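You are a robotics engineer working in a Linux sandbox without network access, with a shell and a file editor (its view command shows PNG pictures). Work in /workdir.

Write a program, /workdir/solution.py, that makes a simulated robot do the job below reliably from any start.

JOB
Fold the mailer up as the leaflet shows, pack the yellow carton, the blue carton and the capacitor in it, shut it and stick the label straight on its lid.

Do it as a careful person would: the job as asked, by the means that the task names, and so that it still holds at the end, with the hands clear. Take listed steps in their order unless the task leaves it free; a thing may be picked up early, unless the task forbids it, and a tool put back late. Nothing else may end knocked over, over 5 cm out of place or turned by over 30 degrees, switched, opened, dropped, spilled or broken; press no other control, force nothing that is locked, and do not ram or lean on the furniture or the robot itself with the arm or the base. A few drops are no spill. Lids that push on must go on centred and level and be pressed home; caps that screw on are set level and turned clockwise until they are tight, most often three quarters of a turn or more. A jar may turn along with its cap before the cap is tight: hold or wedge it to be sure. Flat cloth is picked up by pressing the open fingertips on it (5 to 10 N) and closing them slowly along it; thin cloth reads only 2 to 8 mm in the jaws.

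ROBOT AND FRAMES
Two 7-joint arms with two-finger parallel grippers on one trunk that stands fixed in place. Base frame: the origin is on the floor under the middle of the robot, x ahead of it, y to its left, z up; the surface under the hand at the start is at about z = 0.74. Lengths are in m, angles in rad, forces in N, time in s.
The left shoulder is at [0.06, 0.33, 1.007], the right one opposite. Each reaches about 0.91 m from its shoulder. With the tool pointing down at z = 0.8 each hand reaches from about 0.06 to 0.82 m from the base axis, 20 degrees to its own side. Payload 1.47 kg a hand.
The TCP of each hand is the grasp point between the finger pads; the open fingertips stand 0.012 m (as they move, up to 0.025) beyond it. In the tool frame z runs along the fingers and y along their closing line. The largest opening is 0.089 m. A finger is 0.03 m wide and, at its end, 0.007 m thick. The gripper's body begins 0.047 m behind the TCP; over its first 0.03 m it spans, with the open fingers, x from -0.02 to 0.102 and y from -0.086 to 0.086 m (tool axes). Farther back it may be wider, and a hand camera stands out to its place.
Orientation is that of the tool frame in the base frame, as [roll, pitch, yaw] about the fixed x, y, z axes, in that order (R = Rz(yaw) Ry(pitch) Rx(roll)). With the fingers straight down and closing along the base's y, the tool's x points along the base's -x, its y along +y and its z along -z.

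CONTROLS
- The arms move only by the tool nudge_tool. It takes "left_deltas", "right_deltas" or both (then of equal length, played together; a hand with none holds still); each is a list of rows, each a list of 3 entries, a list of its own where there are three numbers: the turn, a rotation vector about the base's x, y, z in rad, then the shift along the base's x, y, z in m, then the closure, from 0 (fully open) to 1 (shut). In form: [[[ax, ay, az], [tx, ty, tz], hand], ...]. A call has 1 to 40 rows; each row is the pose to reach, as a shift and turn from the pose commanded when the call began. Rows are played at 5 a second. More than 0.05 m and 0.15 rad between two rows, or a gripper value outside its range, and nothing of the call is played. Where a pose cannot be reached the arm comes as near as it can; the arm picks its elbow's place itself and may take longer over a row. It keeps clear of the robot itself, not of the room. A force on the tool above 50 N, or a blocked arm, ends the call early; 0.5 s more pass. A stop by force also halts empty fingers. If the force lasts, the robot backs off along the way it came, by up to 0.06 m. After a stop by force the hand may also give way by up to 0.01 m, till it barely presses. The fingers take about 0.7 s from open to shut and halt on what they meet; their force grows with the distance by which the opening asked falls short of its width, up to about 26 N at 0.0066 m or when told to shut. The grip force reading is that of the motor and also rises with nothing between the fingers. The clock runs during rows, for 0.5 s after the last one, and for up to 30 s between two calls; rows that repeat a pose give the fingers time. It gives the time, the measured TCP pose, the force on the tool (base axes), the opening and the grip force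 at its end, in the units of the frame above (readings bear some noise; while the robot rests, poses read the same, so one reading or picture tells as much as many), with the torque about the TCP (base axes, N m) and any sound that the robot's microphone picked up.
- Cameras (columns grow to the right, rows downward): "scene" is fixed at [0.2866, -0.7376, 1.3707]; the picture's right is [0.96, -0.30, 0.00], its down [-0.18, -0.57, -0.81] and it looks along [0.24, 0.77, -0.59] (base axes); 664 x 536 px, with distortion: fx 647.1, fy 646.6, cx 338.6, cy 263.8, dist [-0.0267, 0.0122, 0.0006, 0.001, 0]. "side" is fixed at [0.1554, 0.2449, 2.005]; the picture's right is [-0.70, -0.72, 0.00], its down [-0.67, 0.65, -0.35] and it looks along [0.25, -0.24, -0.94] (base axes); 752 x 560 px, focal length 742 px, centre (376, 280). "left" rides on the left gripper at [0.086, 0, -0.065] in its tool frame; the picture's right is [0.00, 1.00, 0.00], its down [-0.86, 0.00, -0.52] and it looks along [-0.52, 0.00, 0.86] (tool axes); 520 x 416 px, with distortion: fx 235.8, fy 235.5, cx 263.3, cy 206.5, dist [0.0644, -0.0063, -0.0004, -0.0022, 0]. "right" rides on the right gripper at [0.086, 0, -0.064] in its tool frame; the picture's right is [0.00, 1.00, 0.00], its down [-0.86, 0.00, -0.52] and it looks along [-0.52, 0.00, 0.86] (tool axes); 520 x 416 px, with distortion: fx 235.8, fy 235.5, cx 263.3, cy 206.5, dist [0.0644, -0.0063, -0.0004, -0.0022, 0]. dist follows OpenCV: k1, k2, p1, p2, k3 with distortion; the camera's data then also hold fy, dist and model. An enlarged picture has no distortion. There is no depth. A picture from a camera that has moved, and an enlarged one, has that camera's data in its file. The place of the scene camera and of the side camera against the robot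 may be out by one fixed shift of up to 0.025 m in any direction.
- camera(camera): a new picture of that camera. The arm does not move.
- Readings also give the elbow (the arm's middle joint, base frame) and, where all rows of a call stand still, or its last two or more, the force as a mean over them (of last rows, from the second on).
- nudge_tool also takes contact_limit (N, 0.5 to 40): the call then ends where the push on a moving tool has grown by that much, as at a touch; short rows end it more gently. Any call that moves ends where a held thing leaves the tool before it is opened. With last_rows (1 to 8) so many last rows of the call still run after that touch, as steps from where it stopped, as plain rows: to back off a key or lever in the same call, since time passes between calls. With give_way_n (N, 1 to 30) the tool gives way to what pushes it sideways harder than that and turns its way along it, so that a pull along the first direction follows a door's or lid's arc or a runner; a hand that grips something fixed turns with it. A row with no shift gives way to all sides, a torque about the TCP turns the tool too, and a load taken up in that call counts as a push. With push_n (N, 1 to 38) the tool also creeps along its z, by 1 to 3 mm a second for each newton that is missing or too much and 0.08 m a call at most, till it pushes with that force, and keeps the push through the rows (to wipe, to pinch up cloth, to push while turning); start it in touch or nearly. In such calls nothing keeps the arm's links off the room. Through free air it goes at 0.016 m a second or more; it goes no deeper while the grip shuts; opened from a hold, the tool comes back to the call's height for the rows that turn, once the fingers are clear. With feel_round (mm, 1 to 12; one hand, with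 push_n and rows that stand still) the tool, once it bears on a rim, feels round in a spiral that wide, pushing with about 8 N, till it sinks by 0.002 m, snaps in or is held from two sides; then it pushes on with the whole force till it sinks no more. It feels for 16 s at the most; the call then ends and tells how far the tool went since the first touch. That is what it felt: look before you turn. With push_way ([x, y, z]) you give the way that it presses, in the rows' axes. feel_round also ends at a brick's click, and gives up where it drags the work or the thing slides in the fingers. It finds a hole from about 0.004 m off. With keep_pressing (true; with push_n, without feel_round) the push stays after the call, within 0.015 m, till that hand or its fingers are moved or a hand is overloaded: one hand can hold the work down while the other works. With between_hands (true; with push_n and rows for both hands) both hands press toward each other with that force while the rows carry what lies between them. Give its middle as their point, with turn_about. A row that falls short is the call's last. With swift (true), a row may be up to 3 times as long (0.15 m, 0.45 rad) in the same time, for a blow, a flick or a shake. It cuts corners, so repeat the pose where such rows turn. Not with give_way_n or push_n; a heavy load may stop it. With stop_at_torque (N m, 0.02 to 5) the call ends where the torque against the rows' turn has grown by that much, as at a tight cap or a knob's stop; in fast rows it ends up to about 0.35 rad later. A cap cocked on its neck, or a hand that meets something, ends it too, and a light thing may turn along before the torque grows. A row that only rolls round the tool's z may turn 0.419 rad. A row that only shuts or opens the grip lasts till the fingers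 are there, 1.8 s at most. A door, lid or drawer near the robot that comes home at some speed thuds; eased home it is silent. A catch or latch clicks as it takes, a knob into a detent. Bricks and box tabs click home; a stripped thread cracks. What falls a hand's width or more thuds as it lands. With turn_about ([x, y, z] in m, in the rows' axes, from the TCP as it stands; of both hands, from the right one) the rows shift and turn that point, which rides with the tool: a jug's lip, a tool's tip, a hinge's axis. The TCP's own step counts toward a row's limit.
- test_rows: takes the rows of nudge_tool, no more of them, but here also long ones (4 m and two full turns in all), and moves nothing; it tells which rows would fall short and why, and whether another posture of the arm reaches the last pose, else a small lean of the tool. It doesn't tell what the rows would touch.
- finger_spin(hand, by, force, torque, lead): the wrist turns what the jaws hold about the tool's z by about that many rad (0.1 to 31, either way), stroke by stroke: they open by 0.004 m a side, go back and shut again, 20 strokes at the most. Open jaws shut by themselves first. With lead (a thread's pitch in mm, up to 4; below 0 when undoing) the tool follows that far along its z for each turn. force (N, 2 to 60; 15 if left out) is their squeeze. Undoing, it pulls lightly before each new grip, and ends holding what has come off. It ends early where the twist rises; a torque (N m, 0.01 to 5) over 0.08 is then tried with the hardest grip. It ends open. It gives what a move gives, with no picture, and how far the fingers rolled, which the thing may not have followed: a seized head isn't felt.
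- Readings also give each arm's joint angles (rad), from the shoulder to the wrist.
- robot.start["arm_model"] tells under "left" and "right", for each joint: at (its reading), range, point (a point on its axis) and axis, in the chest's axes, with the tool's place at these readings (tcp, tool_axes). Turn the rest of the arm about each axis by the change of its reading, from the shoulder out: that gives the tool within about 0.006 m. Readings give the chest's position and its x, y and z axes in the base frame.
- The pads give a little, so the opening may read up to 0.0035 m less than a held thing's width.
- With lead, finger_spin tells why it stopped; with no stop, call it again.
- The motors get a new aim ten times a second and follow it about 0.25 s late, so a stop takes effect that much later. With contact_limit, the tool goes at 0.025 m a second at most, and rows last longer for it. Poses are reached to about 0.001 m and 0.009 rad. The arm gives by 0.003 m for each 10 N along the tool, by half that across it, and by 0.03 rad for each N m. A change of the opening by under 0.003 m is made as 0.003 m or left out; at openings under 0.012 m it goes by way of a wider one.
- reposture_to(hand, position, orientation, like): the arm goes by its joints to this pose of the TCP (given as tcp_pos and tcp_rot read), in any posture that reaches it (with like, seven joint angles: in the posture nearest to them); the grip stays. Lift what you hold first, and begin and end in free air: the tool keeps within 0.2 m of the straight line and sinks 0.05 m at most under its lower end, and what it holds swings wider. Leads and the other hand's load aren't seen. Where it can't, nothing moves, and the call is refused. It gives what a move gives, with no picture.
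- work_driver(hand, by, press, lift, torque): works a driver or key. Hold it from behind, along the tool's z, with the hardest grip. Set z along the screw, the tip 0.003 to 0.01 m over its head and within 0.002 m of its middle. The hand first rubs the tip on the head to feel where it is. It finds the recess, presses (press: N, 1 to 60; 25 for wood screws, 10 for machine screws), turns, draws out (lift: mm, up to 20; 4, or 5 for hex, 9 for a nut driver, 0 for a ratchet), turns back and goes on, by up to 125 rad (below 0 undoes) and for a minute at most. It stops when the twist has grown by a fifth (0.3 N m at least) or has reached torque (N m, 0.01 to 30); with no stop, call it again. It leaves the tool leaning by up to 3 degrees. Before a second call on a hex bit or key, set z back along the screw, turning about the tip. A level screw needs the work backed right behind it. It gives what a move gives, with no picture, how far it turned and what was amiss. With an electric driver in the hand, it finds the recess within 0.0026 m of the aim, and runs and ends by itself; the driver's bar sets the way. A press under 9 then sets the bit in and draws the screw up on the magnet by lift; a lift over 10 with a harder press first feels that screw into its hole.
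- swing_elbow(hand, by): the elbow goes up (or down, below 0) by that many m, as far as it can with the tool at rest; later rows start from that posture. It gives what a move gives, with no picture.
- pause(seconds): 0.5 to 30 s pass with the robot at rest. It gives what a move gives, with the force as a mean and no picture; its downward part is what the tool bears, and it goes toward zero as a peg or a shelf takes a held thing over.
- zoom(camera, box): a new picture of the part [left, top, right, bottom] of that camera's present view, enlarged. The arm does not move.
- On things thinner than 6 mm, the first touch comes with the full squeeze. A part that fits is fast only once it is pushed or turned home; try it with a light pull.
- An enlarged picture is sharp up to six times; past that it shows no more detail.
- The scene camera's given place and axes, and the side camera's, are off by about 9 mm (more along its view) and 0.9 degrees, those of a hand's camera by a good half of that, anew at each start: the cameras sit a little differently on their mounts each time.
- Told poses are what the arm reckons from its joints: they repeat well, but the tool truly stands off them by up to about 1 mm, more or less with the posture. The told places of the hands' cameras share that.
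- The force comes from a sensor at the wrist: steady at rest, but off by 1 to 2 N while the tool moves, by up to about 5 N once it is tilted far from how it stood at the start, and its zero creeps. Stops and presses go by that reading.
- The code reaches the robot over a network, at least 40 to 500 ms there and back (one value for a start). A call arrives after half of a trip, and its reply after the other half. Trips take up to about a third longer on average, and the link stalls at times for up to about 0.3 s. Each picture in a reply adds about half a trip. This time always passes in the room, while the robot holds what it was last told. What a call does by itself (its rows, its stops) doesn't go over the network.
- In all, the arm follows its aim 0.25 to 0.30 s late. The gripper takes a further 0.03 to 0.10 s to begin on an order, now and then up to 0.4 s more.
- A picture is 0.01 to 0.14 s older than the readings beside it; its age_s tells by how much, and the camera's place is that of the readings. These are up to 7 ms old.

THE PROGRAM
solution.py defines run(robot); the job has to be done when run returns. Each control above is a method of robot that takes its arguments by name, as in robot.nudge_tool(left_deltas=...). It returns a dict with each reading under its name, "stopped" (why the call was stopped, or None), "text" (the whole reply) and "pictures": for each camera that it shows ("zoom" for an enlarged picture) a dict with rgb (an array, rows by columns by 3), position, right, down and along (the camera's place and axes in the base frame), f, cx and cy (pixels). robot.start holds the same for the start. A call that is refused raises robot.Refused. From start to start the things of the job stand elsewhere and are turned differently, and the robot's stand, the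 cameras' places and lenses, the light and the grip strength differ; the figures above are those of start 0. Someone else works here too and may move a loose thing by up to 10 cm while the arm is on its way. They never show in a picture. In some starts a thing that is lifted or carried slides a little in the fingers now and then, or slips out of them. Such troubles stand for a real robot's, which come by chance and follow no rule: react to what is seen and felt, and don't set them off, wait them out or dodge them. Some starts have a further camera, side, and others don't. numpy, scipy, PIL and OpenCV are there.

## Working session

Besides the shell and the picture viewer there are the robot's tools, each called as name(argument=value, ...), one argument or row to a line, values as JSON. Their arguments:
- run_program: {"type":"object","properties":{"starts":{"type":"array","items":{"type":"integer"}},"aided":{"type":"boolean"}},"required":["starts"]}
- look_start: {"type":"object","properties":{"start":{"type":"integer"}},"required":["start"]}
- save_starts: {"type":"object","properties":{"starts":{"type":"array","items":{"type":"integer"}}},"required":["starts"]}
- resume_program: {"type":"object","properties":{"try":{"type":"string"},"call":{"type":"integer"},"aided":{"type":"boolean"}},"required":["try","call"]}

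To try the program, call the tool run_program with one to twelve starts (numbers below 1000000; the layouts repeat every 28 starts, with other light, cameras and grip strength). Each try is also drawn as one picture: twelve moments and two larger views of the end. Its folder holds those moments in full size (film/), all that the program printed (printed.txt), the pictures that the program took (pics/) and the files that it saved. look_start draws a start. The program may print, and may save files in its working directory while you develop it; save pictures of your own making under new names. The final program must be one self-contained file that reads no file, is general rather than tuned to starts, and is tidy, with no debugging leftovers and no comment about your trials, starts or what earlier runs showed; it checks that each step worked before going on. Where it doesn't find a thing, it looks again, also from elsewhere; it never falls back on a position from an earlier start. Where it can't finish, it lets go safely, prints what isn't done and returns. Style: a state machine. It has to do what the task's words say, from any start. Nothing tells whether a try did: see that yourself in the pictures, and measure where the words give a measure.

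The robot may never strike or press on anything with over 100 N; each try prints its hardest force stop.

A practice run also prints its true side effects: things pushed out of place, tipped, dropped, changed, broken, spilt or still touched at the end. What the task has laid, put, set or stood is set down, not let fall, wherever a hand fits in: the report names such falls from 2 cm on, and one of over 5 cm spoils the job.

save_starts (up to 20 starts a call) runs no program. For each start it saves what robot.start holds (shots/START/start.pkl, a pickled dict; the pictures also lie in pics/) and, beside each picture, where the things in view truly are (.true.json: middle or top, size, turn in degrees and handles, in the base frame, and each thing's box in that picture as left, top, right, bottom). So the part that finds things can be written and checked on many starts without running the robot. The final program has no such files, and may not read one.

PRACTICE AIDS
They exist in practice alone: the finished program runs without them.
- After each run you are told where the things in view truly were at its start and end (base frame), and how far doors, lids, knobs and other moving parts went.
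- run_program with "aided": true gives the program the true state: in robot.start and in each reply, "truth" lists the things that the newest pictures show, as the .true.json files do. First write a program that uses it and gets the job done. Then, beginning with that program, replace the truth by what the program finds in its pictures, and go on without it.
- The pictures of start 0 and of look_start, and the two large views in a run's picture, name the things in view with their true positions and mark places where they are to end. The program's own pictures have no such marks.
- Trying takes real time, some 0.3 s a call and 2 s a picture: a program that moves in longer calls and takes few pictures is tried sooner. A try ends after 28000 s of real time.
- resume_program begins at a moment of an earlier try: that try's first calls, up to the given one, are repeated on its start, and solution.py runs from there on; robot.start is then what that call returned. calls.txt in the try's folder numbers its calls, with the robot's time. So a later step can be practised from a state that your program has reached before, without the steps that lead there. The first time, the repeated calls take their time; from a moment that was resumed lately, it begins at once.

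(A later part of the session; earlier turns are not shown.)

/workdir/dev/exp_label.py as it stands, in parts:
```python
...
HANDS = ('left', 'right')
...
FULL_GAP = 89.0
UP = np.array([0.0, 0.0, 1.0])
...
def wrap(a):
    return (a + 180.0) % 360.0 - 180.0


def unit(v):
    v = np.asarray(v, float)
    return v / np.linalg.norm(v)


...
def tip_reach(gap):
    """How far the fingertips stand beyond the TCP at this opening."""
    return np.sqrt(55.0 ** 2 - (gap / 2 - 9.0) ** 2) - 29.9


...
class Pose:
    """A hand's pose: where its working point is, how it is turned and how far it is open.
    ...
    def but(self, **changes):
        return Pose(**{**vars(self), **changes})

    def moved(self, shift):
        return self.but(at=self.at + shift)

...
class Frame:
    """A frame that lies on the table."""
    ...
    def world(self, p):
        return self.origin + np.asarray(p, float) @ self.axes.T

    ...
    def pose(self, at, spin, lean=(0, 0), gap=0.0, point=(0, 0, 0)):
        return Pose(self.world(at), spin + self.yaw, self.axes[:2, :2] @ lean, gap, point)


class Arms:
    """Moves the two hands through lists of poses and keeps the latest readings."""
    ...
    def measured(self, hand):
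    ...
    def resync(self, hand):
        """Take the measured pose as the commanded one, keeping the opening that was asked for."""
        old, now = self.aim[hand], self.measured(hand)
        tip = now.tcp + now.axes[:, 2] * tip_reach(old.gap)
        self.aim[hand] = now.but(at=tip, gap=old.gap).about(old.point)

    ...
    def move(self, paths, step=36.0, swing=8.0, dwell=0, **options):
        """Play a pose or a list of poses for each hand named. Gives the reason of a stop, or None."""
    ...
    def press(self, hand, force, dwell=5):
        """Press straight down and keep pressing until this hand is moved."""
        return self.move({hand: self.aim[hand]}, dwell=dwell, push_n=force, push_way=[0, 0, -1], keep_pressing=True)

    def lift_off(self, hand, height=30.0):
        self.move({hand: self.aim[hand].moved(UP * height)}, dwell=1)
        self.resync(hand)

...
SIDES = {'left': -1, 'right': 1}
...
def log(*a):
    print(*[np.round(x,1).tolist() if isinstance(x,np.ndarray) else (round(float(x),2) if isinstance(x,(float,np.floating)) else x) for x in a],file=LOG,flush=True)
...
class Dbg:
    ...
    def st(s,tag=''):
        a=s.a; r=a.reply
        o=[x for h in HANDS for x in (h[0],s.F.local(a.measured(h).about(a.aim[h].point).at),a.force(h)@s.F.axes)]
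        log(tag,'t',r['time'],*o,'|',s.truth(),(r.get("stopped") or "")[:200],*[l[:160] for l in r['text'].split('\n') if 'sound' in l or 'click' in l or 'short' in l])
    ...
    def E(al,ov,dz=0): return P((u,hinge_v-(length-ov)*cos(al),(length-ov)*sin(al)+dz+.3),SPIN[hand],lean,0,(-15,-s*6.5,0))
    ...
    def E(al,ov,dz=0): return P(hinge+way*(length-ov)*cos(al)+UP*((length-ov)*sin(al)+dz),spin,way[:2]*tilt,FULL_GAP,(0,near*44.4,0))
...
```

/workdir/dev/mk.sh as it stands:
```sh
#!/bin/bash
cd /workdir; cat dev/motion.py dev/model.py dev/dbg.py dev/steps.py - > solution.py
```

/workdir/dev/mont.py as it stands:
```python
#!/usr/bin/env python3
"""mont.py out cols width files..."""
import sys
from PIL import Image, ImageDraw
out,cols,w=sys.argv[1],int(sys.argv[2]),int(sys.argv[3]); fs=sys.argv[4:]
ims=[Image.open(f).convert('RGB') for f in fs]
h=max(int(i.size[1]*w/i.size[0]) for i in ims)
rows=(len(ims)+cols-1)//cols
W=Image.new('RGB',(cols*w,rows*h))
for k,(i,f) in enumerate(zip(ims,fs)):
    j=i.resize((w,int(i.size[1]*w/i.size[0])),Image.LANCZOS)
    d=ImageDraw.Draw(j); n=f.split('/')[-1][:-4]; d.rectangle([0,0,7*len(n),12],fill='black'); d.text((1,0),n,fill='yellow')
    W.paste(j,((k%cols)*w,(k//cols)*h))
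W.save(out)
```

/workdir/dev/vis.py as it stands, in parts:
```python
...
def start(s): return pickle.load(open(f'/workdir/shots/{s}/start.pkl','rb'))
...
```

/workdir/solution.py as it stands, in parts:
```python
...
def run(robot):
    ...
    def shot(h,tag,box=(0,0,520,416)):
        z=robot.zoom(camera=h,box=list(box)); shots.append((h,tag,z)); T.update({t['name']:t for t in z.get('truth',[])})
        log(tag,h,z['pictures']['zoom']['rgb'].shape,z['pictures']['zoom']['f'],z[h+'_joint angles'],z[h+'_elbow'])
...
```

run_program(
  starts=[0,9,17,21],
  aided=true,
)

```text
start 0: the program crashed; ended at 5 s after 4 calls; force stops 0; side effects: none; picture: runs/048_start0/film.png
truly, at the start (base frame, m): mailer middle [0.451, -0.114, 0.741], turned -101.0 degrees; yellow carton middle [0.436, 0.207, 0.749], turned 130.0 degrees; mailer inside top [0.455, -0.114, 0.743], turned -101.0 degrees; blue carton middle [0.682, 0.219, 0.748], turned -104.0 degrees; capacitor middle [0.576, 0.058, 0.749], turned -76.0 degrees; label middle [0.56, -0.348, 0.816], turned -121.0 degrees; mailer left inner wall middle [0.485, 0.063, 0.741], turned to -0.0 degrees (shut 90.0, open 0.0); mailer left wall top middle [0.479, 0.032, 0.741], turned to -0.0 degrees (shut 90.0, open 0.0); mailer left front ear middle [0.393, 0.005, 0.741], turned to -0.0 degrees (shut 90.0, open 0.0); mailer left outer wall middle [0.473, 0.0, 0.741], turned to -0.0 degrees (shut 90.0, open 0.0); mailer right outer wall middle [0.429, -0.227, 0.741], turned to -0.0 degrees (shut 90.0, open 0.0); mailer right wall top middle [0.423, -0.259, 0.741], turned to -0.0 degrees (shut 90.0, open 0.0); mailer right front ear middle [0.353, -0.201, 0.741], turned to -0.0 degrees (shut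 90.0, open 0.0); mailer right inner wall middle [0.416, -0.291, 0.741], turned to -0.0 degrees (shut 90.0, open 0.0); mailer right back ear middle [0.509, -0.232, 0.741], turned to 0.0 degrees (shut 90.0, open 0.0); mailer left back ear middle [0.549, -0.026, 0.741], turned to 0.0 degrees (shut 90.0, open 0.0)
truly, at the end (base frame, m): mailer middle [0.451, -0.114, 0.741], turned -101.0 degrees; yellow carton middle [0.436, 0.207, 0.749], turned 130.0 degrees; mailer inside top [0.455, -0.114, 0.743], turned -101.0 degrees; blue carton middle [0.682, 0.219, 0.748], turned -104.0 degrees; capacitor middle [0.576, 0.058, 0.749], turned -76.0 degrees; label middle [0.56, -0.348, 0.816], turned -121.0 degrees; mailer right front ear middle [0.353, -0.201, 0.741], turned to -0.0 degrees (shut 90.0, open 0.0); mailer right outer wall middle [0.429, -0.227, 0.741], turned to -0.0 degrees (shut 90.0, open 0.0); mailer right wall top middle [0.423, -0.259, 0.741], turned to -0.0 degrees (shut 90.0, open 0.0); mailer right inner wall middle [0.416, -0.291, 0.741], turned to -0.0 degrees (shut 90.0, open 0.0); mailer front wall middle [0.372, -0.098, 0.741], turned to 0.0 degrees (shut 90.0, open 0.0); mailer right back ear middle [0.509, -0.232, 0.741], turned to 0.0 degrees (shut 90.0, open 0.0); mailer back wall middle [0.531, -0.129, 0.741], turned to -0.0 degrees (shut 90.0, open 0.0); mailer left inner wall middle [0.485, 0.063, 0.741], turned to -0.0 degrees (shut 90.0, open 0.0); mailer left wall top middle [0.479, 0.032, 0.741], turned to -0.0 degrees (shut 90.0, open 0.0); mailer left front ear middle [0.393, 0.005, 0.741], turned to -0.0 degrees (shut 90.0, open 0.0)
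truly, parts that move: mailer left inner wall turns from 90 (shut) to 0 (open) degrees: -0 at the start, -0 to -0 on the way, -0 at the end; mailer left wall top turns from 90 (shut) to 0 (open) degrees: -0 at the start, -0 to -0 on the way, -0 at the end; mailer left front ear turns from 90 (shut) to 0 (open) degrees: -0 at the start, -0 to -0 on the way, -0 at the end; mailer left outer wall turns from 90 (shut) to 0 (open) degrees: -0 at the start, -0 to -0 on the way, -0 at the end; mailer right outer wall turns from 90 (shut) to 0 (open) degrees: -0 at the start, -0 to -0 on the way, -0 at the end; mailer right wall top turns from 90 (shut) to 0 (open) degrees: -0 at the start, -0 to -0 on the way, -0 at the end; mailer right front ear turns from 90 (shut) to 0 (open) degrees: -0 at the start, -0 to -0 on the way, -0 at the end; mailer right inner wall turns from 90 (shut) to 0 (open) degrees: -0 at the start, -0 to -0 on the way, -0 at the end
Traceback (most recent call last):
  File "solution.py", line 555, in run
    for h in HANDS: shot(h,'near'); shot(h,'nearwide',(0,0,520,280))
                    ~~~~^^^^^^^^^^
  File "solution.py", line 547, in shot
    log(tag,h,z['pictures']['zoom']['rgb'].shape,z['pictures']['zoom']['f'],z[h+'_joint angles'],z[h+'_elbow'])
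                                                                            ~^^^^^^^^^^^^^^^^^^^
KeyError: 'left_joint angles'

start 9: the program crashed; ended at 9 s after 4 calls; force stops 0; side effects: none; picture: runs/048_start9/film.png
truly, at the start (base frame, m): mailer middle [0.7, -0.052, 0.741], turned 112.0 degrees; yellow carton middle [0.7, 0.235, 0.749], turned -172.0 degrees; mailer inside top [0.696, -0.053, 0.743], turned 112.0 degrees; blue carton middle [0.57, 0.194, 0.748], turned -151.0 degrees; capacitor middle [0.757, 0.304, 0.749], turned -167.0 degrees; label middle [0.605, -0.385, 0.816], turned -58.0 degrees; mailer tuck flap middle [0.48, -0.139, 0.741], turned to -0.0 degrees (shut 90.0, open 0.0); mailer lid middle [0.551, -0.111, 0.741], turned to -0.0 degrees (shut 90.0, open 0.0); mailer left lid wing middle [0.586, -0.2, 0.741], turned to 0.0 degrees (shut 90.0, open 0.0); mailer right lid wing middle [0.515, -0.022, 0.741], turned to 0.0 degrees (shut 90.0, open 0.0); mailer back wall middle [0.624, -0.082, 0.741], turned to -0.0 degrees (shut 90.0, open 0.0); mailer left back ear middle [0.665, -0.179, 0.741], turned to 0.0 degrees (shut 90.0, open 0.0); mailer right back ear middle [0.587, 0.016, 0.741], turned to 0.0 degrees (shut 90.0, open 0.0); label feeder middle [0.647, -0.359, 0.777], turned -58.0 degrees; mailer left outer wall middle [0.742, -0.159, 0.741], turned to -0.0 degrees (shut 90.0, open 0.0); mailer right outer wall middle [0.657, 0.055, 0.741], turned to -0.0 degrees (shut 90.0, open 0.0)
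truly, at the end (base frame, m): mailer middle [0.7, -0.052, 0.741], turned 112.0 degrees; yellow carton middle [0.7, 0.235, 0.749], turned -172.0 degrees; mailer inside top [0.696, -0.053, 0.743], turned 112.0 degrees; blue carton middle [0.57, 0.194, 0.748], turned -151.0 degrees; capacitor middle [0.757, 0.304, 0.749], turned -167.0 degrees; label middle [0.605, -0.385, 0.816], turned -58.0 degrees; mailer tuck flap middle [0.48, -0.139, 0.741], turned to -0.0 degrees (shut 90.0, open 0.0); mailer lid middle [0.551, -0.111, 0.741], turned to -0.0 degrees (shut 90.0, open 0.0); mailer left lid wing middle [0.586, -0.2, 0.741], turned to 0.0 degrees (shut 90.0, open 0.0); mailer right lid wing middle [0.515, -0.022, 0.741], turned to 0.0 degrees (shut 90.0, open 0.0)
truly, parts that move: mailer tuck flap turns from 90 (shut) to 0 (open) degrees: -0 at the start, -0 to -0 on the way, -0 at the end; mailer lid turns from 90 (shut) to 0 (open) degrees: -0 at the start, -0 to -0 on the way, -0 at the end; mailer left lid wing turns from 90 (shut) to 0 (open) degrees: 0 at the start, 0 to 0 on the way, 0 at the end; mailer right lid wing turns from 90 (shut) to 0 (open) degrees: 0 at the start, 0 to 0 on the way, 0 at the end; mailer back wall turns from 90 (shut) to 0 (open) degrees: -0 at the start, -0 to -0 on the way, -0 at the end; mailer left back ear turns from 90 (shut) to 0 (open) degrees: 0 at the start, 0 to 0 on the way, 0 at the end; mailer right back ear turns from 90 (shut) to 0 (open) degrees: 0 at the start, 0 to 0 on the way, 0 at the end; mailer left outer wall turns from 90 (shut) to 0 (open) degrees: -0 at the start, -0 to -0 on the way, -0 at the end
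Traceback (most recent call last):
  File "solution.py", line 555, in run
    for h in HANDS: shot(h,'near'); shot(h,'nearwide',(0,0,520,280))
                    ~~~~^^^^^^^^^^
  File "solution.py", line 547, in shot
    log(tag,h,z['pictures']['zoom']['rgb'].shape,z['pictures']['zoom']['f'],z[h+'_joint angles'],z[h+'_elbow'])
                                                                            ~^^^^^^^^^^^^^^^^^^^
KeyError: 'left_joint angles'

start 17: the program crashed; ended at 8 s after 4 calls; force stops 0; side effects: none; picture: runs/048_start17/film.png
truly, at the start (base frame, m): mailer middle [0.448, 0.028, 0.741], turned -117.0 degrees; yellow carton middle [0.437, 0.261, 0.749], turned 85.0 degrees; mailer inside top [0.452, 0.026, 0.743], turned -117.0 degrees; blue carton middle [0.625, 0.215, 0.748], turned 42.0 degrees; capacitor middle [0.433, 0.343, 0.749], turned 103.0 degrees; label middle [0.537, -0.279, 0.816], turned -77.0 degrees; mailer left inner wall middle [0.531, 0.189, 0.741], turned to -0.0 degrees (shut 90.0, open 0.0); mailer right back ear middle [0.471, -0.101, 0.741], turned to 0.0 degrees (shut 90.0, open 0.0); mailer right outer wall middle [0.396, -0.074, 0.741], turned to -0.0 degrees (shut 90.0, open 0.0); mailer back wall middle [0.521, -0.009, 0.741], turned to -0.0 degrees (shut 90.0, open 0.0); mailer left wall top middle [0.516, 0.16, 0.741], turned to -0.0 degrees (shut 90.0, open 0.0); mailer right wall top middle [0.38, -0.104, 0.741], turned to -0.0 degrees (shut 90.0, open 0.0); mailer left front ear middle [0.426, 0.158, 0.741], turned to -0.0 degrees (shut 90.0, open 0.0); mailer right lid wing middle [0.547, -0.131, 0.741], turned to 0.0 degrees (shut 90.0, open 0.0); mailer right inner wall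 middle [0.366, -0.132, 0.741], turned to -0.0 degrees (shut 90.0, open 0.0); mailer left outer wall middle [0.501, 0.131, 0.741], turned to -0.0 degrees (shut 90.0, open 0.0)
truly, at the end (base frame, m): mailer middle [0.448, 0.028, 0.741], turned -117.0 degrees; yellow carton middle [0.437, 0.261, 0.749], turned 85.0 degrees; mailer inside top [0.452, 0.026, 0.743], turned -117.0 degrees; blue carton middle [0.625, 0.215, 0.748], turned 42.0 degrees; capacitor middle [0.433, 0.343, 0.749], turned 103.0 degrees; label middle [0.537, -0.279, 0.816], turned -77.0 degrees; mailer left front ear middle [0.426, 0.158, 0.741], turned to -0.0 degrees (shut 90.0, open 0.0); mailer right inner wall middle [0.366, -0.132, 0.741], turned to -0.0 degrees (shut 90.0, open 0.0); mailer right wall top middle [0.38, -0.104, 0.741], turned to -0.0 degrees (shut 90.0, open 0.0); mailer right outer wall middle [0.396, -0.074, 0.741], turned to -0.0 degrees (shut 90.0, open 0.0); mailer right back ear middle [0.471, -0.101, 0.741], turned to 0.0 degrees (shut 90.0, open 0.0); mailer front wall middle [0.377, 0.065, 0.741], turned to 0.0 degrees (shut 90.0, open 0.0); mailer left outer wall middle [0.501, 0.131, 0.741], turned to -0.0 degrees (shut 90.0, open 0.0); mailer left wall top middle [0.516, 0.16, 0.741], turned to -0.0 degrees (shut 90.0, open 0.0); label feeder middle [0.585, -0.268, 0.777], turned -77.0 degrees; mailer left inner wall middle [0.531, 0.189, 0.741], turned to -0.0 degrees (shut 90.0, open 0.0)
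truly, parts that move: mailer left inner wall turns from 90 (shut) to 0 (open) degrees: -0 at the start, -0 to -0 on the way, -0 at the end; mailer right back ear turns from 90 (shut) to 0 (open) degrees: 0 at the start, 0 to 0 on the way, 0 at the end; mailer right outer wall turns from 90 (shut) to 0 (open) degrees: -0 at the start, -0 to -0 on the way, -0 at the end; mailer back wall turns from 90 (shut) to 0 (open) degrees: -0 at the start, -0 to -0 on the way, -0 at the end; mailer left wall top turns from 90 (shut) to 0 (open) degrees: -0 at the start, -0 to -0 on the way, -0 at the end; mailer right wall top turns from 90 (shut) to 0 (open) degrees: -0 at the start, -0 to -0 on the way, -0 at the end; mailer left front ear turns from 90 (shut) to 0 (open) degrees: -0 at the start, -0 to -0 on the way, -0 at the end; mailer right lid wing turns from 90 (shut) to 0 (open) degrees: 0 at the start, 0 to 0 on the way, 0 at the end
Traceback (most recent call last):
  File "solution.py", line 555, in run
    for h in HANDS: shot(h,'near'); shot(h,'nearwide',(0,0,520,280))
                    ~~~~^^^^^^^^^^
  File "solution.py", line 547, in shot
    log(tag,h,z['pictures']['zoom']['rgb'].shape,z['pictures']['zoom']['f'],z[h+'_joint angles'],z[h+'_elbow'])
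                                                                            ~^^^^^^^^^^^^^^^^^^^
KeyError: 'left_joint angles'

start 21: the program crashed; ended at 5 s after 4 calls; force stops 0; side effects: none; picture: runs/048_start21/film.png
truly, at the start (base frame, m): mailer middle [0.327, -0.028, 0.741], turned -97.0 degrees; yellow carton middle [0.532, 0.162, 0.749], turned 111.0 degrees; mailer inside top [0.331, -0.028, 0.743], turned -97.0 degrees; blue carton middle [0.348, 0.287, 0.748], turned 112.0 degrees; capacitor middle [0.461, 0.201, 0.749], turned 40.0 degrees; label middle [0.395, -0.363, 0.816], turned -118.0 degrees; mailer right lid wing middle [0.476, -0.141, 0.741], turned to 0.0 degrees (shut 90.0, open 0.0); mailer right back ear middle [0.395, -0.141, 0.741], turned to 0.0 degrees (shut 90.0, open 0.0); mailer lid middle [0.487, -0.046, 0.741], turned to -0.0 degrees (shut 90.0, open 0.0); mailer back wall middle [0.408, -0.037, 0.741], turned to -0.0 degrees (shut 90.0, open 0.0); mailer right outer wall middle [0.314, -0.142, 0.741], turned to -0.0 degrees (shut 90.0, open 0.0); mailer right wall top middle [0.311, -0.175, 0.741], turned to -0.0 degrees (shut 90.0, open 0.0); mailer right inner wall middle [0.307, -0.207, 0.741], turned to -0.0 degrees (shut 90.0, open 0.0); mailer tuck flap middle [0.562, -0.054, 0.741], turned to -0.0 degrees (shut 90.0, open 0.0); mailer left inner wall middle [0.348, 0.151, 0.741], turned to -0.0 degrees (shut 90.0, open 0.0); mailer left lid wing middle [0.498, 0.049, 0.741], turned to 0.0 degrees (shut 90.0, open 0.0)
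truly, at the end (base frame, m): mailer middle [0.327, -0.028, 0.741], turned -97.0 degrees; yellow carton middle [0.532, 0.162, 0.749], turned 111.0 degrees; mailer inside top [0.331, -0.028, 0.743], turned -97.0 degrees; blue carton middle [0.348, 0.287, 0.748], turned 112.0 degrees; capacitor middle [0.461, 0.201, 0.749], turned 40.0 degrees; label middle [0.395, -0.363, 0.816], turned -118.0 degrees; mailer left inner wall middle [0.348, 0.151, 0.741], turned to -0.0 degrees (shut 90.0, open 0.0); mailer right back ear middle [0.395, -0.141, 0.741], turned to 0.0 degrees (shut 90.0, open 0.0); mailer right inner wall middle [0.307, -0.207, 0.741], turned to -0.0 degrees (shut 90.0, open 0.0); mailer right wall top middle [0.311, -0.175, 0.741], turned to -0.0 degrees (shut 90.0, open 0.0); mailer right outer wall middle [0.314, -0.142, 0.741], turned to -0.0 degrees (shut 90.0, open 0.0); mailer left wall top middle [0.344, 0.12, 0.741], turned to -0.0 degrees (shut 90.0, open 0.0); mailer right lid wing middle [0.476, -0.141, 0.741], turned to 0.0 degrees (shut 90.0, open 0.0); label feeder middle [0.438, -0.386, 0.777], turned -118.0 degrees; mailer left outer wall middle [0.341, 0.087, 0.741], turned to -0.0 degrees (shut 90.0, open 0.0); mailer left back ear middle [0.418, 0.068, 0.741], turned to 0.0 degrees (shut 90.0, open 0.0)
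truly, parts that move: mailer right lid wing turns from 90 (shut) to 0 (open) degrees: 0 at the start, 0 to 0 on the way, 0 at the end; mailer right back ear turns from 90 (shut) to 0 (open) degrees: 0 at the start, 0 to 0 on the way, 0 at the end; mailer lid turns from 90 (shut) to 0 (open) degrees: -0 at the start, -0 to -0 on the way, -0 at the end; mailer back wall turns from 90 (shut) to 0 (open) degrees: -0 at the start, -0 to -0 on the way, -0 at the end; mailer right outer wall turns from 90 (shut) to 0 (open) degrees: -0 at the start, -0 to -0 on the way, -0 at the end; mailer right wall top turns from 90 (shut) to 0 (open) degrees: -0 at the start, -0 to -0 on the way, -0 at the end; mailer right inner wall turns from 90 (shut) to 0 (open) degrees: -0 at the start, -0 to -0 on the way, -0 at the end; mailer tuck flap turns from 90 (shut) to 0 (open) degrees: -0 at the start, -0 to -0 on the way, -0 at the end
Traceback (most recent call last):
  File "solution.py", line 555, in run
    for h in HANDS: shot(h,'near'); shot(h,'nearwide',(0,0,520,280))
                    ~~~~^^^^^^^^^^
  File "solution.py", line 547, in shot
    log(tag,h,z['pictures']['zoom']['rgb'].shape,z['pictures']['zoom']['f'],z[h+'_joint angles'],z[h+'_elbow'])
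                                                                            ~^^^^^^^^^^^^^^^^^^^
KeyError: 'left_joint angles'
```

```bash
cd /workdir; for d in $(ls -d runs/* | tail -4); do echo $d; ls -la --time-style=full-iso $d/solution.py $d/shots.pkl | cut -c30-; cut -c1-200 $d/log.txt; done
```

```text
runs/048_start0
4 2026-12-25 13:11:34.619792546 +0000 runs/048_start0/solution.py
left reposture 1.3 None [0.815, -0.473, -0.319, 2.077, -0.145, 1.517, -2.606]
right reposture 2.8 None [0.81, -0.475, -0.316, 2.08, -0.143, 1.513, -2.608]
None
runs/048_start17
4 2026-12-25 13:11:33.346389665 +0000 runs/048_start17/solution.py
left reposture 3.6 None [0.81, -0.473, -0.314, 2.079, -0.145, 1.515, -2.609]
right reposture 5.8 None [0.813, -0.466, -0.319, 2.07, -0.141, 1.52, -2.613]
None
runs/048_start21
4 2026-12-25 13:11:30.808017649 +0000 runs/048_start21/solution.py
left reposture 1.6 None [0.817, -0.473, -0.321, 2.077, -0.143, 1.517, -2.604]
right reposture 3.1 None [0.81, -0.478, -0.318, 2.08, -0.143, 1.511, -2.604]
None
runs/048_start9
4 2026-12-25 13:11:33.587147877 +0000 runs/048_start9/solution.py
left reposture 6.4 None [0.817, -0.469, -0.323, 2.073, -0.143, 1.518, -2.608]
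right reposture 7.9 None [0.815, -0.471, -0.319, 2.075, -0.141, 1.518, -2.604]
Nonels: cannot access 'runs/048_start0/shots.pkl': No such file or directory
ls: cannot access 'runs/048_start17/shots.pkl': No such file or directory
ls: cannot access 'runs/048_start21/shots.pkl': No such file or directory
ls: cannot access 'runs/048_start9/shots.pkl': No such file or directory
```

```bash
cd /workdir; sed -i "s/shots.append((h,tag,z))/shots.append((h,tag,z,a.reply))/; s/z\[h+'_joint angles'\],z\[h+'_elbow'\]/a.reply[h+'_joint angles'],a.reply[h+'_elbow']/" solution.py
```

```text
(no output)
```

run_program(
  starts=[9],
  aided=true,
)

```text
start 9: the program ran to its end; ended at 26 s after 16 calls; force stops 0; side effects: none; picture: runs/049_start9/film.png
truly, at the start (base frame, m): mailer middle [0.7, -0.052, 0.741], turned 112.0 degrees; yellow carton middle [0.7, 0.235, 0.749], turned -172.0 degrees; mailer inside top [0.696, -0.053, 0.743], turned 112.0 degrees; blue carton middle [0.57, 0.194, 0.748], turned -151.0 degrees; capacitor middle [0.757, 0.304, 0.749], turned -167.0 degrees; label middle [0.605, -0.385, 0.816], turned -58.0 degrees; mailer tuck flap middle [0.48, -0.139, 0.741], turned to -0.0 degrees (shut 90.0, open 0.0); mailer lid middle [0.551, -0.111, 0.741], turned to -0.0 degrees (shut 90.0, open 0.0); mailer left lid wing middle [0.586, -0.2, 0.741], turned to 0.0 degrees (shut 90.0, open 0.0); mailer right lid wing middle [0.515, -0.022, 0.741], turned to 0.0 degrees (shut 90.0, open 0.0); mailer back wall middle [0.624, -0.082, 0.741], turned to -0.0 degrees (shut 90.0, open 0.0); mailer left back ear middle [0.665, -0.179, 0.741], turned to 0.0 degrees (shut 90.0, open 0.0); mailer right back ear middle [0.587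, 0.016, 0.741], turned to 0.0 degrees (shut 90.0, open 0.0); label feeder middle [0.647, -0.359, 0.777], turned -58.0 degrees; mailer left outer wall middle [0.742, -0.159, 0.741], turned to -0.0 degrees (shut 90.0, open 0.0); mailer right outer wall middle [0.657, 0.055, 0.741], turned to -0.0 degrees (shut 90.0, open 0.0)
truly, at the end (base frame, m): mailer middle [0.7, -0.052, 0.741], turned 112.0 degrees; yellow carton middle [0.7, 0.235, 0.749], turned -172.0 degrees; mailer inside top [0.696, -0.053, 0.743], turned 112.0 degrees; blue carton middle [0.57, 0.194, 0.748], turned -151.0 degrees; capacitor middle [0.757, 0.304, 0.749], turned -167.0 degrees; label middle [0.605, -0.385, 0.816], turned -58.0 degrees; mailer left lid wing middle [0.586, -0.2, 0.741], turned to 0.0 degrees (shut 90.0, open 0.0); label feeder middle [0.647, -0.359, 0.777], turned -58.0 degrees; mailer right inner wall middle [0.633, 0.116, 0.741], turned to -0.0 degrees (shut 90.0, open 0.0); mailer right wall top middle [0.645, 0.086, 0.741], turned to -0.0 degrees (shut 90.0, open 0.0); mailer right back ear middle [0.587, 0.016, 0.741], turned to 0.0 degrees (shut 90.0, open 0.0); mailer right outer wall middle [0.657, 0.055, 0.741], turned to -0.0 degrees (shut 90.0, open 0.0); mailer left back ear middle [0.665, -0.179, 0.741], turned to 0.0 degrees (shut 90.0, open 0.0); mailer lid middle [0.551, -0.111, 0.741], turned to -0.0 degrees (shut 90.0, open 0.0); mailer right lid wing middle [0.515, -0.022, 0.741], turned to 0.0 degrees (shut 90.0, open 0.0); mailer tuck flap middle [0.48, -0.139, 0.741], turned to -0.0 degrees (shut 90.0, open 0.0)
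truly, parts that move: mailer tuck flap turns from 90 (shut) to 0 (open) degrees: -0 at the start, -0 to -0 on the way, -0 at the end; mailer lid turns from 90 (shut) to 0 (open) degrees: -0 at the start, -0 to -0 on the way, -0 at the end; mailer left lid wing turns from 90 (shut) to 0 (open) degrees: 0 at the start, 0 to 0 on the way, 0 at the end; mailer right lid wing turns from 90 (shut) to 0 (open) degrees: 0 at the start, 0 to 0 on the way, 0 at the end; mailer back wall turns from 90 (shut) to 0 (open) degrees: -0 at the start, -0 to -0 on the way, -0 at the end; mailer left back ear turns from 90 (shut) to 0 (open) degrees: 0 at the start, 0 to 0 on the way, 0 at the end; mailer right back ear turns from 90 (shut) to 0 (open) degrees: 0 at the start, 0 to 0 on the way, 0 at the end; mailer left outer wall turns from 90 (shut) to 0 (open) degrees: -0 at the start, -0 to -0 on the way, -0 at the end
```

```bash
cd /workdir; d=$(ls -d runs/* | tail -1); cut -c1-200 $d/log.txt; python3 dev/mont.py v/a.png 4 480 $d/pics/*zoom.png
```

```text
left reposture 6.4 None [0.82, -0.471, -0.323, 2.073, -0.148, 1.518, -2.608]
right reposture 7.9 None [0.815, -0.471, -0.321, 2.075, -0.141, 1.518, -2.606]
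None
near left (417, 520, 3) 246.4 [0.82, -0.464, -0.318, 2.035, -0.145, 1.552, -2.608] [0.0129, 0.405, 1.2909]
nearwide left (417, 520, 3) 251.3 [0.82, -0.464, -0.318, 2.035, -0.145, 1.552, -2.608] [0.0129, 0.405, 1.2909]
near right (417, 520, 3) 246.4 [0.817, -0.464, -0.319, 2.035, -0.138, 1.552, -2.608] [0.0131, -0.4039, 1.2908]
nearwide right (417, 520, 3) 251.3 [0.817, -0.464, -0.319, 2.035, -0.138, 1.552, -2.608] [0.0131, -0.4039, 1.2908]
None
far left (417, 520, 3) 246.4 [0.771, -0.208, -0.428, 2.004, -0.251, 0.974, -2.702] [0.066, 0.355, 1.3041]
farwide left (417, 520, 3) 251.3 [0.771, -0.208, -0.428, 2.004, -0.251, 0.974, -2.702] [0.066, 0.355, 1.3041]
far right (417, 520, 3) 246.4 [0.77, -0.202, -0.426, 2.0, -0.248, 0.979, -2.702] [0.066, -0.3539, 1.3039]
farwide right (417, 520, 3) 251.3 [0.77, -0.202, -0.426, 2.0, -0.248, 0.979, -2.702] [0.066, -0.3539, 1.3039]
None
side left (417, 520, 3) 362.7 [0.593, 0.093, -0.276, 1.822, 0.459, 0.932, 1.674] [0.1322, 0.299, 1.294]
side right (417, 520, 3) 362.7 [0.394, 0.009, -0.349, 1.892, 0.496, 1.058, 1.407] [0.115, -0.3268, 1.3]
26.0
```

View /workdir/v/a.png

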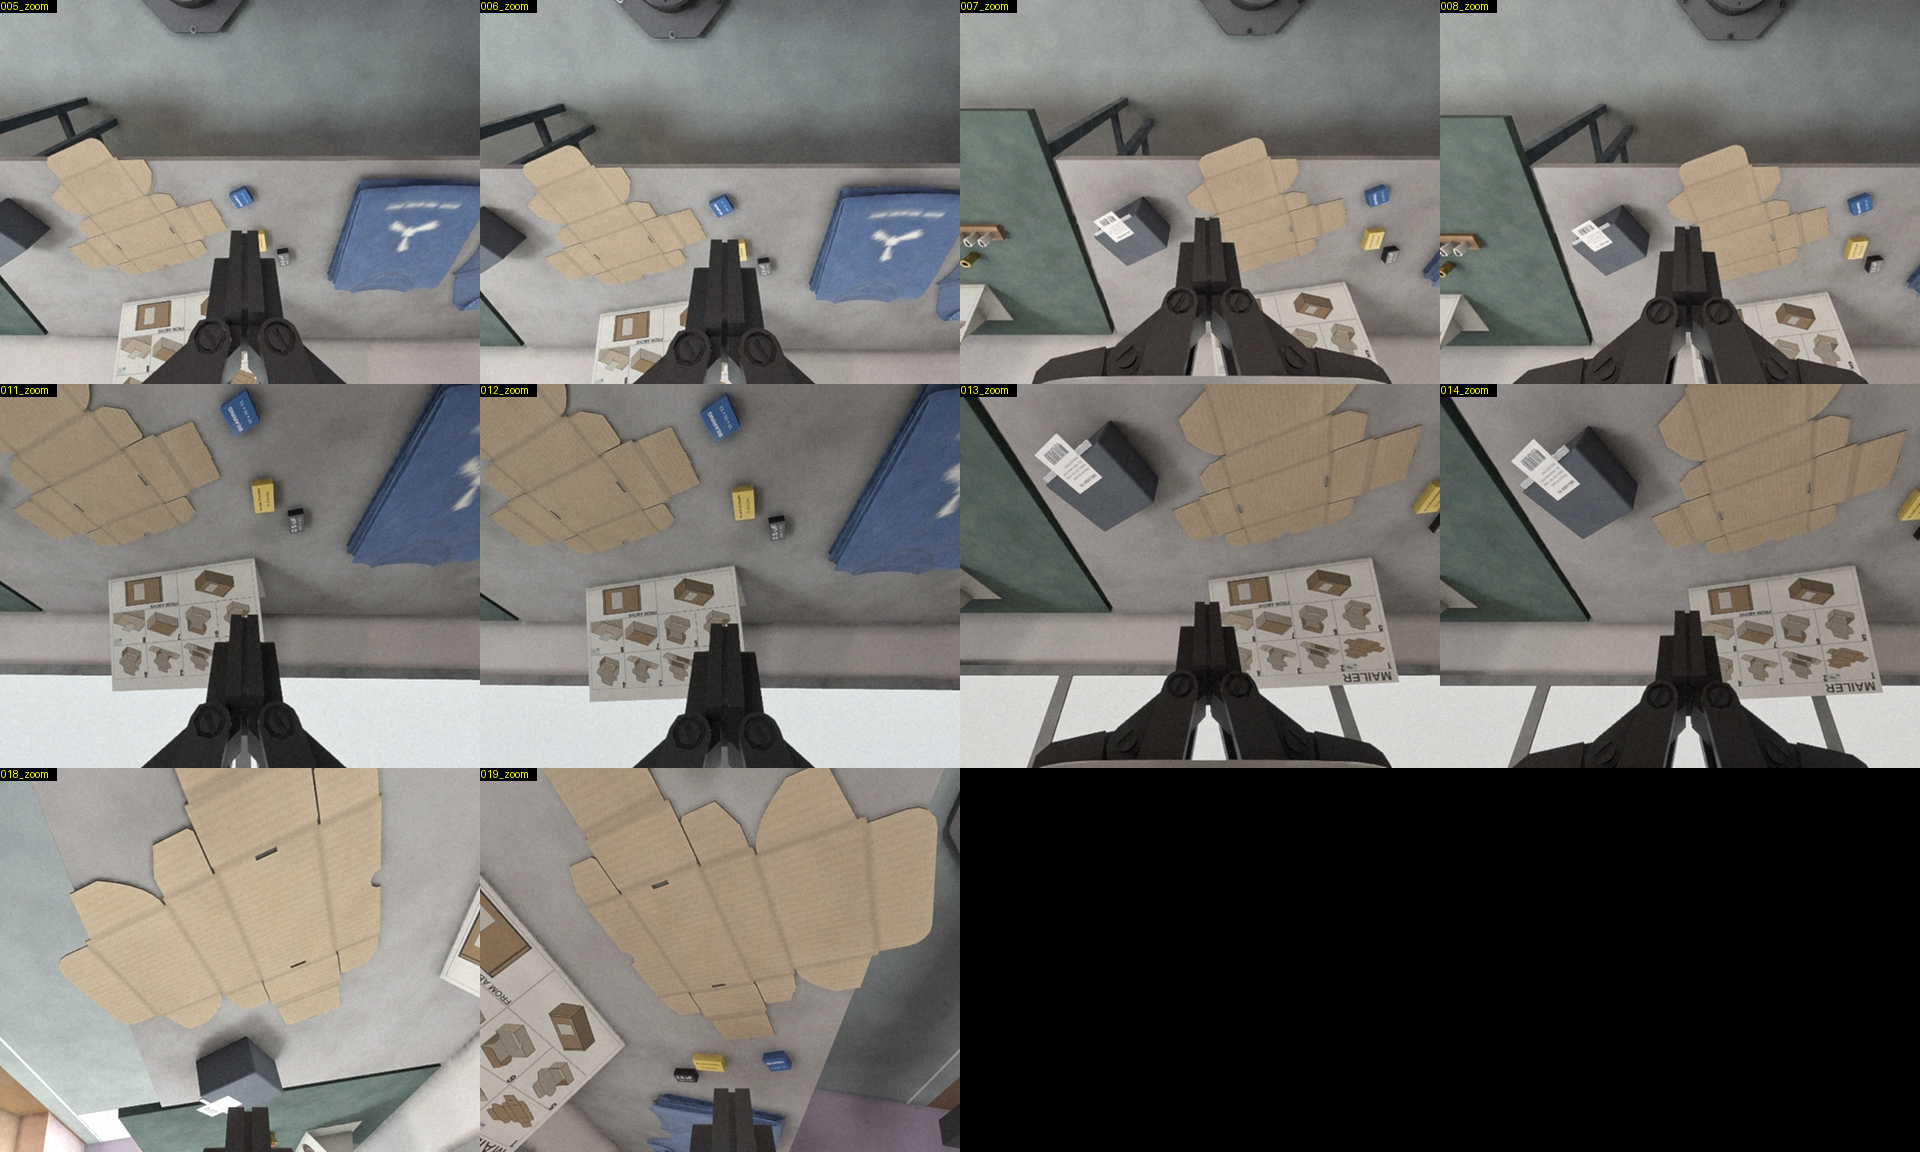

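```bash
cd /workdir; dev/mk.sh <<'E'
def run(robot):
    a=Arms(robot); W=Frame(0,0,0); shots=[]; T={t['name']:t for t in robot.start['truth']}; mount={}
    for h in HANDS:
        c=robot.start['pictures'][h]; p=a.measured(h)
        mount[h]=((1000*c['position']-p.tcp)@p.axes, np.array([c['right'],c['down'],c['along']])@p.axes); log(h,mount[h][0],mount[h][1][2]*100,c['f'],c['cx'],c['cy'])
    def view(h,at,spin,dist,lean=(0,0),gap=0):
        return Pose(at,spin,lean,gap,mount[h][0]-UP*tip_reach(gap)+dist*unit(mount[h][1][2]-.2*mount[h][1][1]))
    def shot(h,tag,box=(0,0,520,416)):
        z=robot.zoom(camera=h,box=list(box)); shots.append((h,tag,z,a.reply)); T.update({t['name']:t for t in z.get('truth',[])})
    def go(tag,paths,**k):
        r=a.move(paths,**k)
        if r or 'reach' in a.reply['text']: log(tag,r,[l[:150] for l in a.reply['text'].split('\n') if 'reach' in l])
    for h,s in SIDES.items():
        p=W.pose((380,-s*200,350),s*180,gap=FULL_GAP)
        a.reply=robot.reposture_to(hand=h,position=(p.tcp/1000).tolist(),orientation=Rotation.from_matrix(p.axes).as_euler('xyz').tolist(),like=[0.8,-0.45,-0.3,2.05,-0.15,1.5,-2.6])
        a.aim[h]=p
    home={h:W.pose((380,-s*200,350),s*180) for h,s in SIDES.items()}
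    go('near',home,dwell=1)
    for h in HANDS: shot(h,'near')
    go('far',{h:W.pose((560,-s*200,330),s*180,(-10,0)) for h,s in SIDES.items()},dwell=1)
    for h in HANDS: shot(h,'far')
    if 'mailer' not in T or 'label' not in T: T.update({t['name']:t for t in robot.camera(camera='scene')['truth']})
    def frame(n): m=T[n]; return Frame(m['centre'][0]*1000,m['centre'][1]*1000,m['yaw'])
    B=frame('mailer'); c=B.world((0,45,0))
    go('side',{h:view(h,c,-s*90,440,(-12,-s*16)) for h,s in SIDES.items()},dwell=1)
    for h in HANDS: shot(h,'side',(70,10,450,310))
    go('home',home)
    for n in ('yellow carton','blue carton','capacitor','label'):
        h='right' if n=='label' else 'left'; at=1000*np.array(T[n]['centre']); hd=np.degrees(np.arctan2(at[1]+330*SIDES[h],at[0]-60))
        go(n,{h:view(h,at,hd+SIDES[h]*140,210,(-5,0),FULL_GAP)},dwell=1); shot(h,n,(160,80,360,240))
    pickle.dump((shots,T,mount),open('shots.pkl','wb'))
    go('home',{h:p.moved([0,-SIDES[h]*100,0]) for h,p in home.items()})
    d=Dbg(a,B); h='left' if c[1]>0 else 'right'; N=[10,14,20][int(abs(c[0]))%3]
    p=Pose(c+UP*4,-20,gap=FULL_GAP); dy=np.array([0,40,0])
    go('over',{h:[p.moved(UP*150),p.moved(UP*20),p]},dwell=1)
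    a.press(h,N); d.st('press %d'%N)
    p=a.aim[h]
    go('drag',{h:[p.but(spin=20).moved(dy)]},step=8,swing=4,dwell=3,push_n=N,push_way=[0,0,-1]); d.st('drag'); log(a.aim[h].at-a.measured(h).at, a.measured(h).spin)
    a.resync(h); a.lift_off(h,150); shot(h,'after'); E=frame('mailer'); log('want 40,40: turned',wrap(E.yaw-B.yaw),E.world((0,45,0))-c)
E
```

```text
(no output)
```

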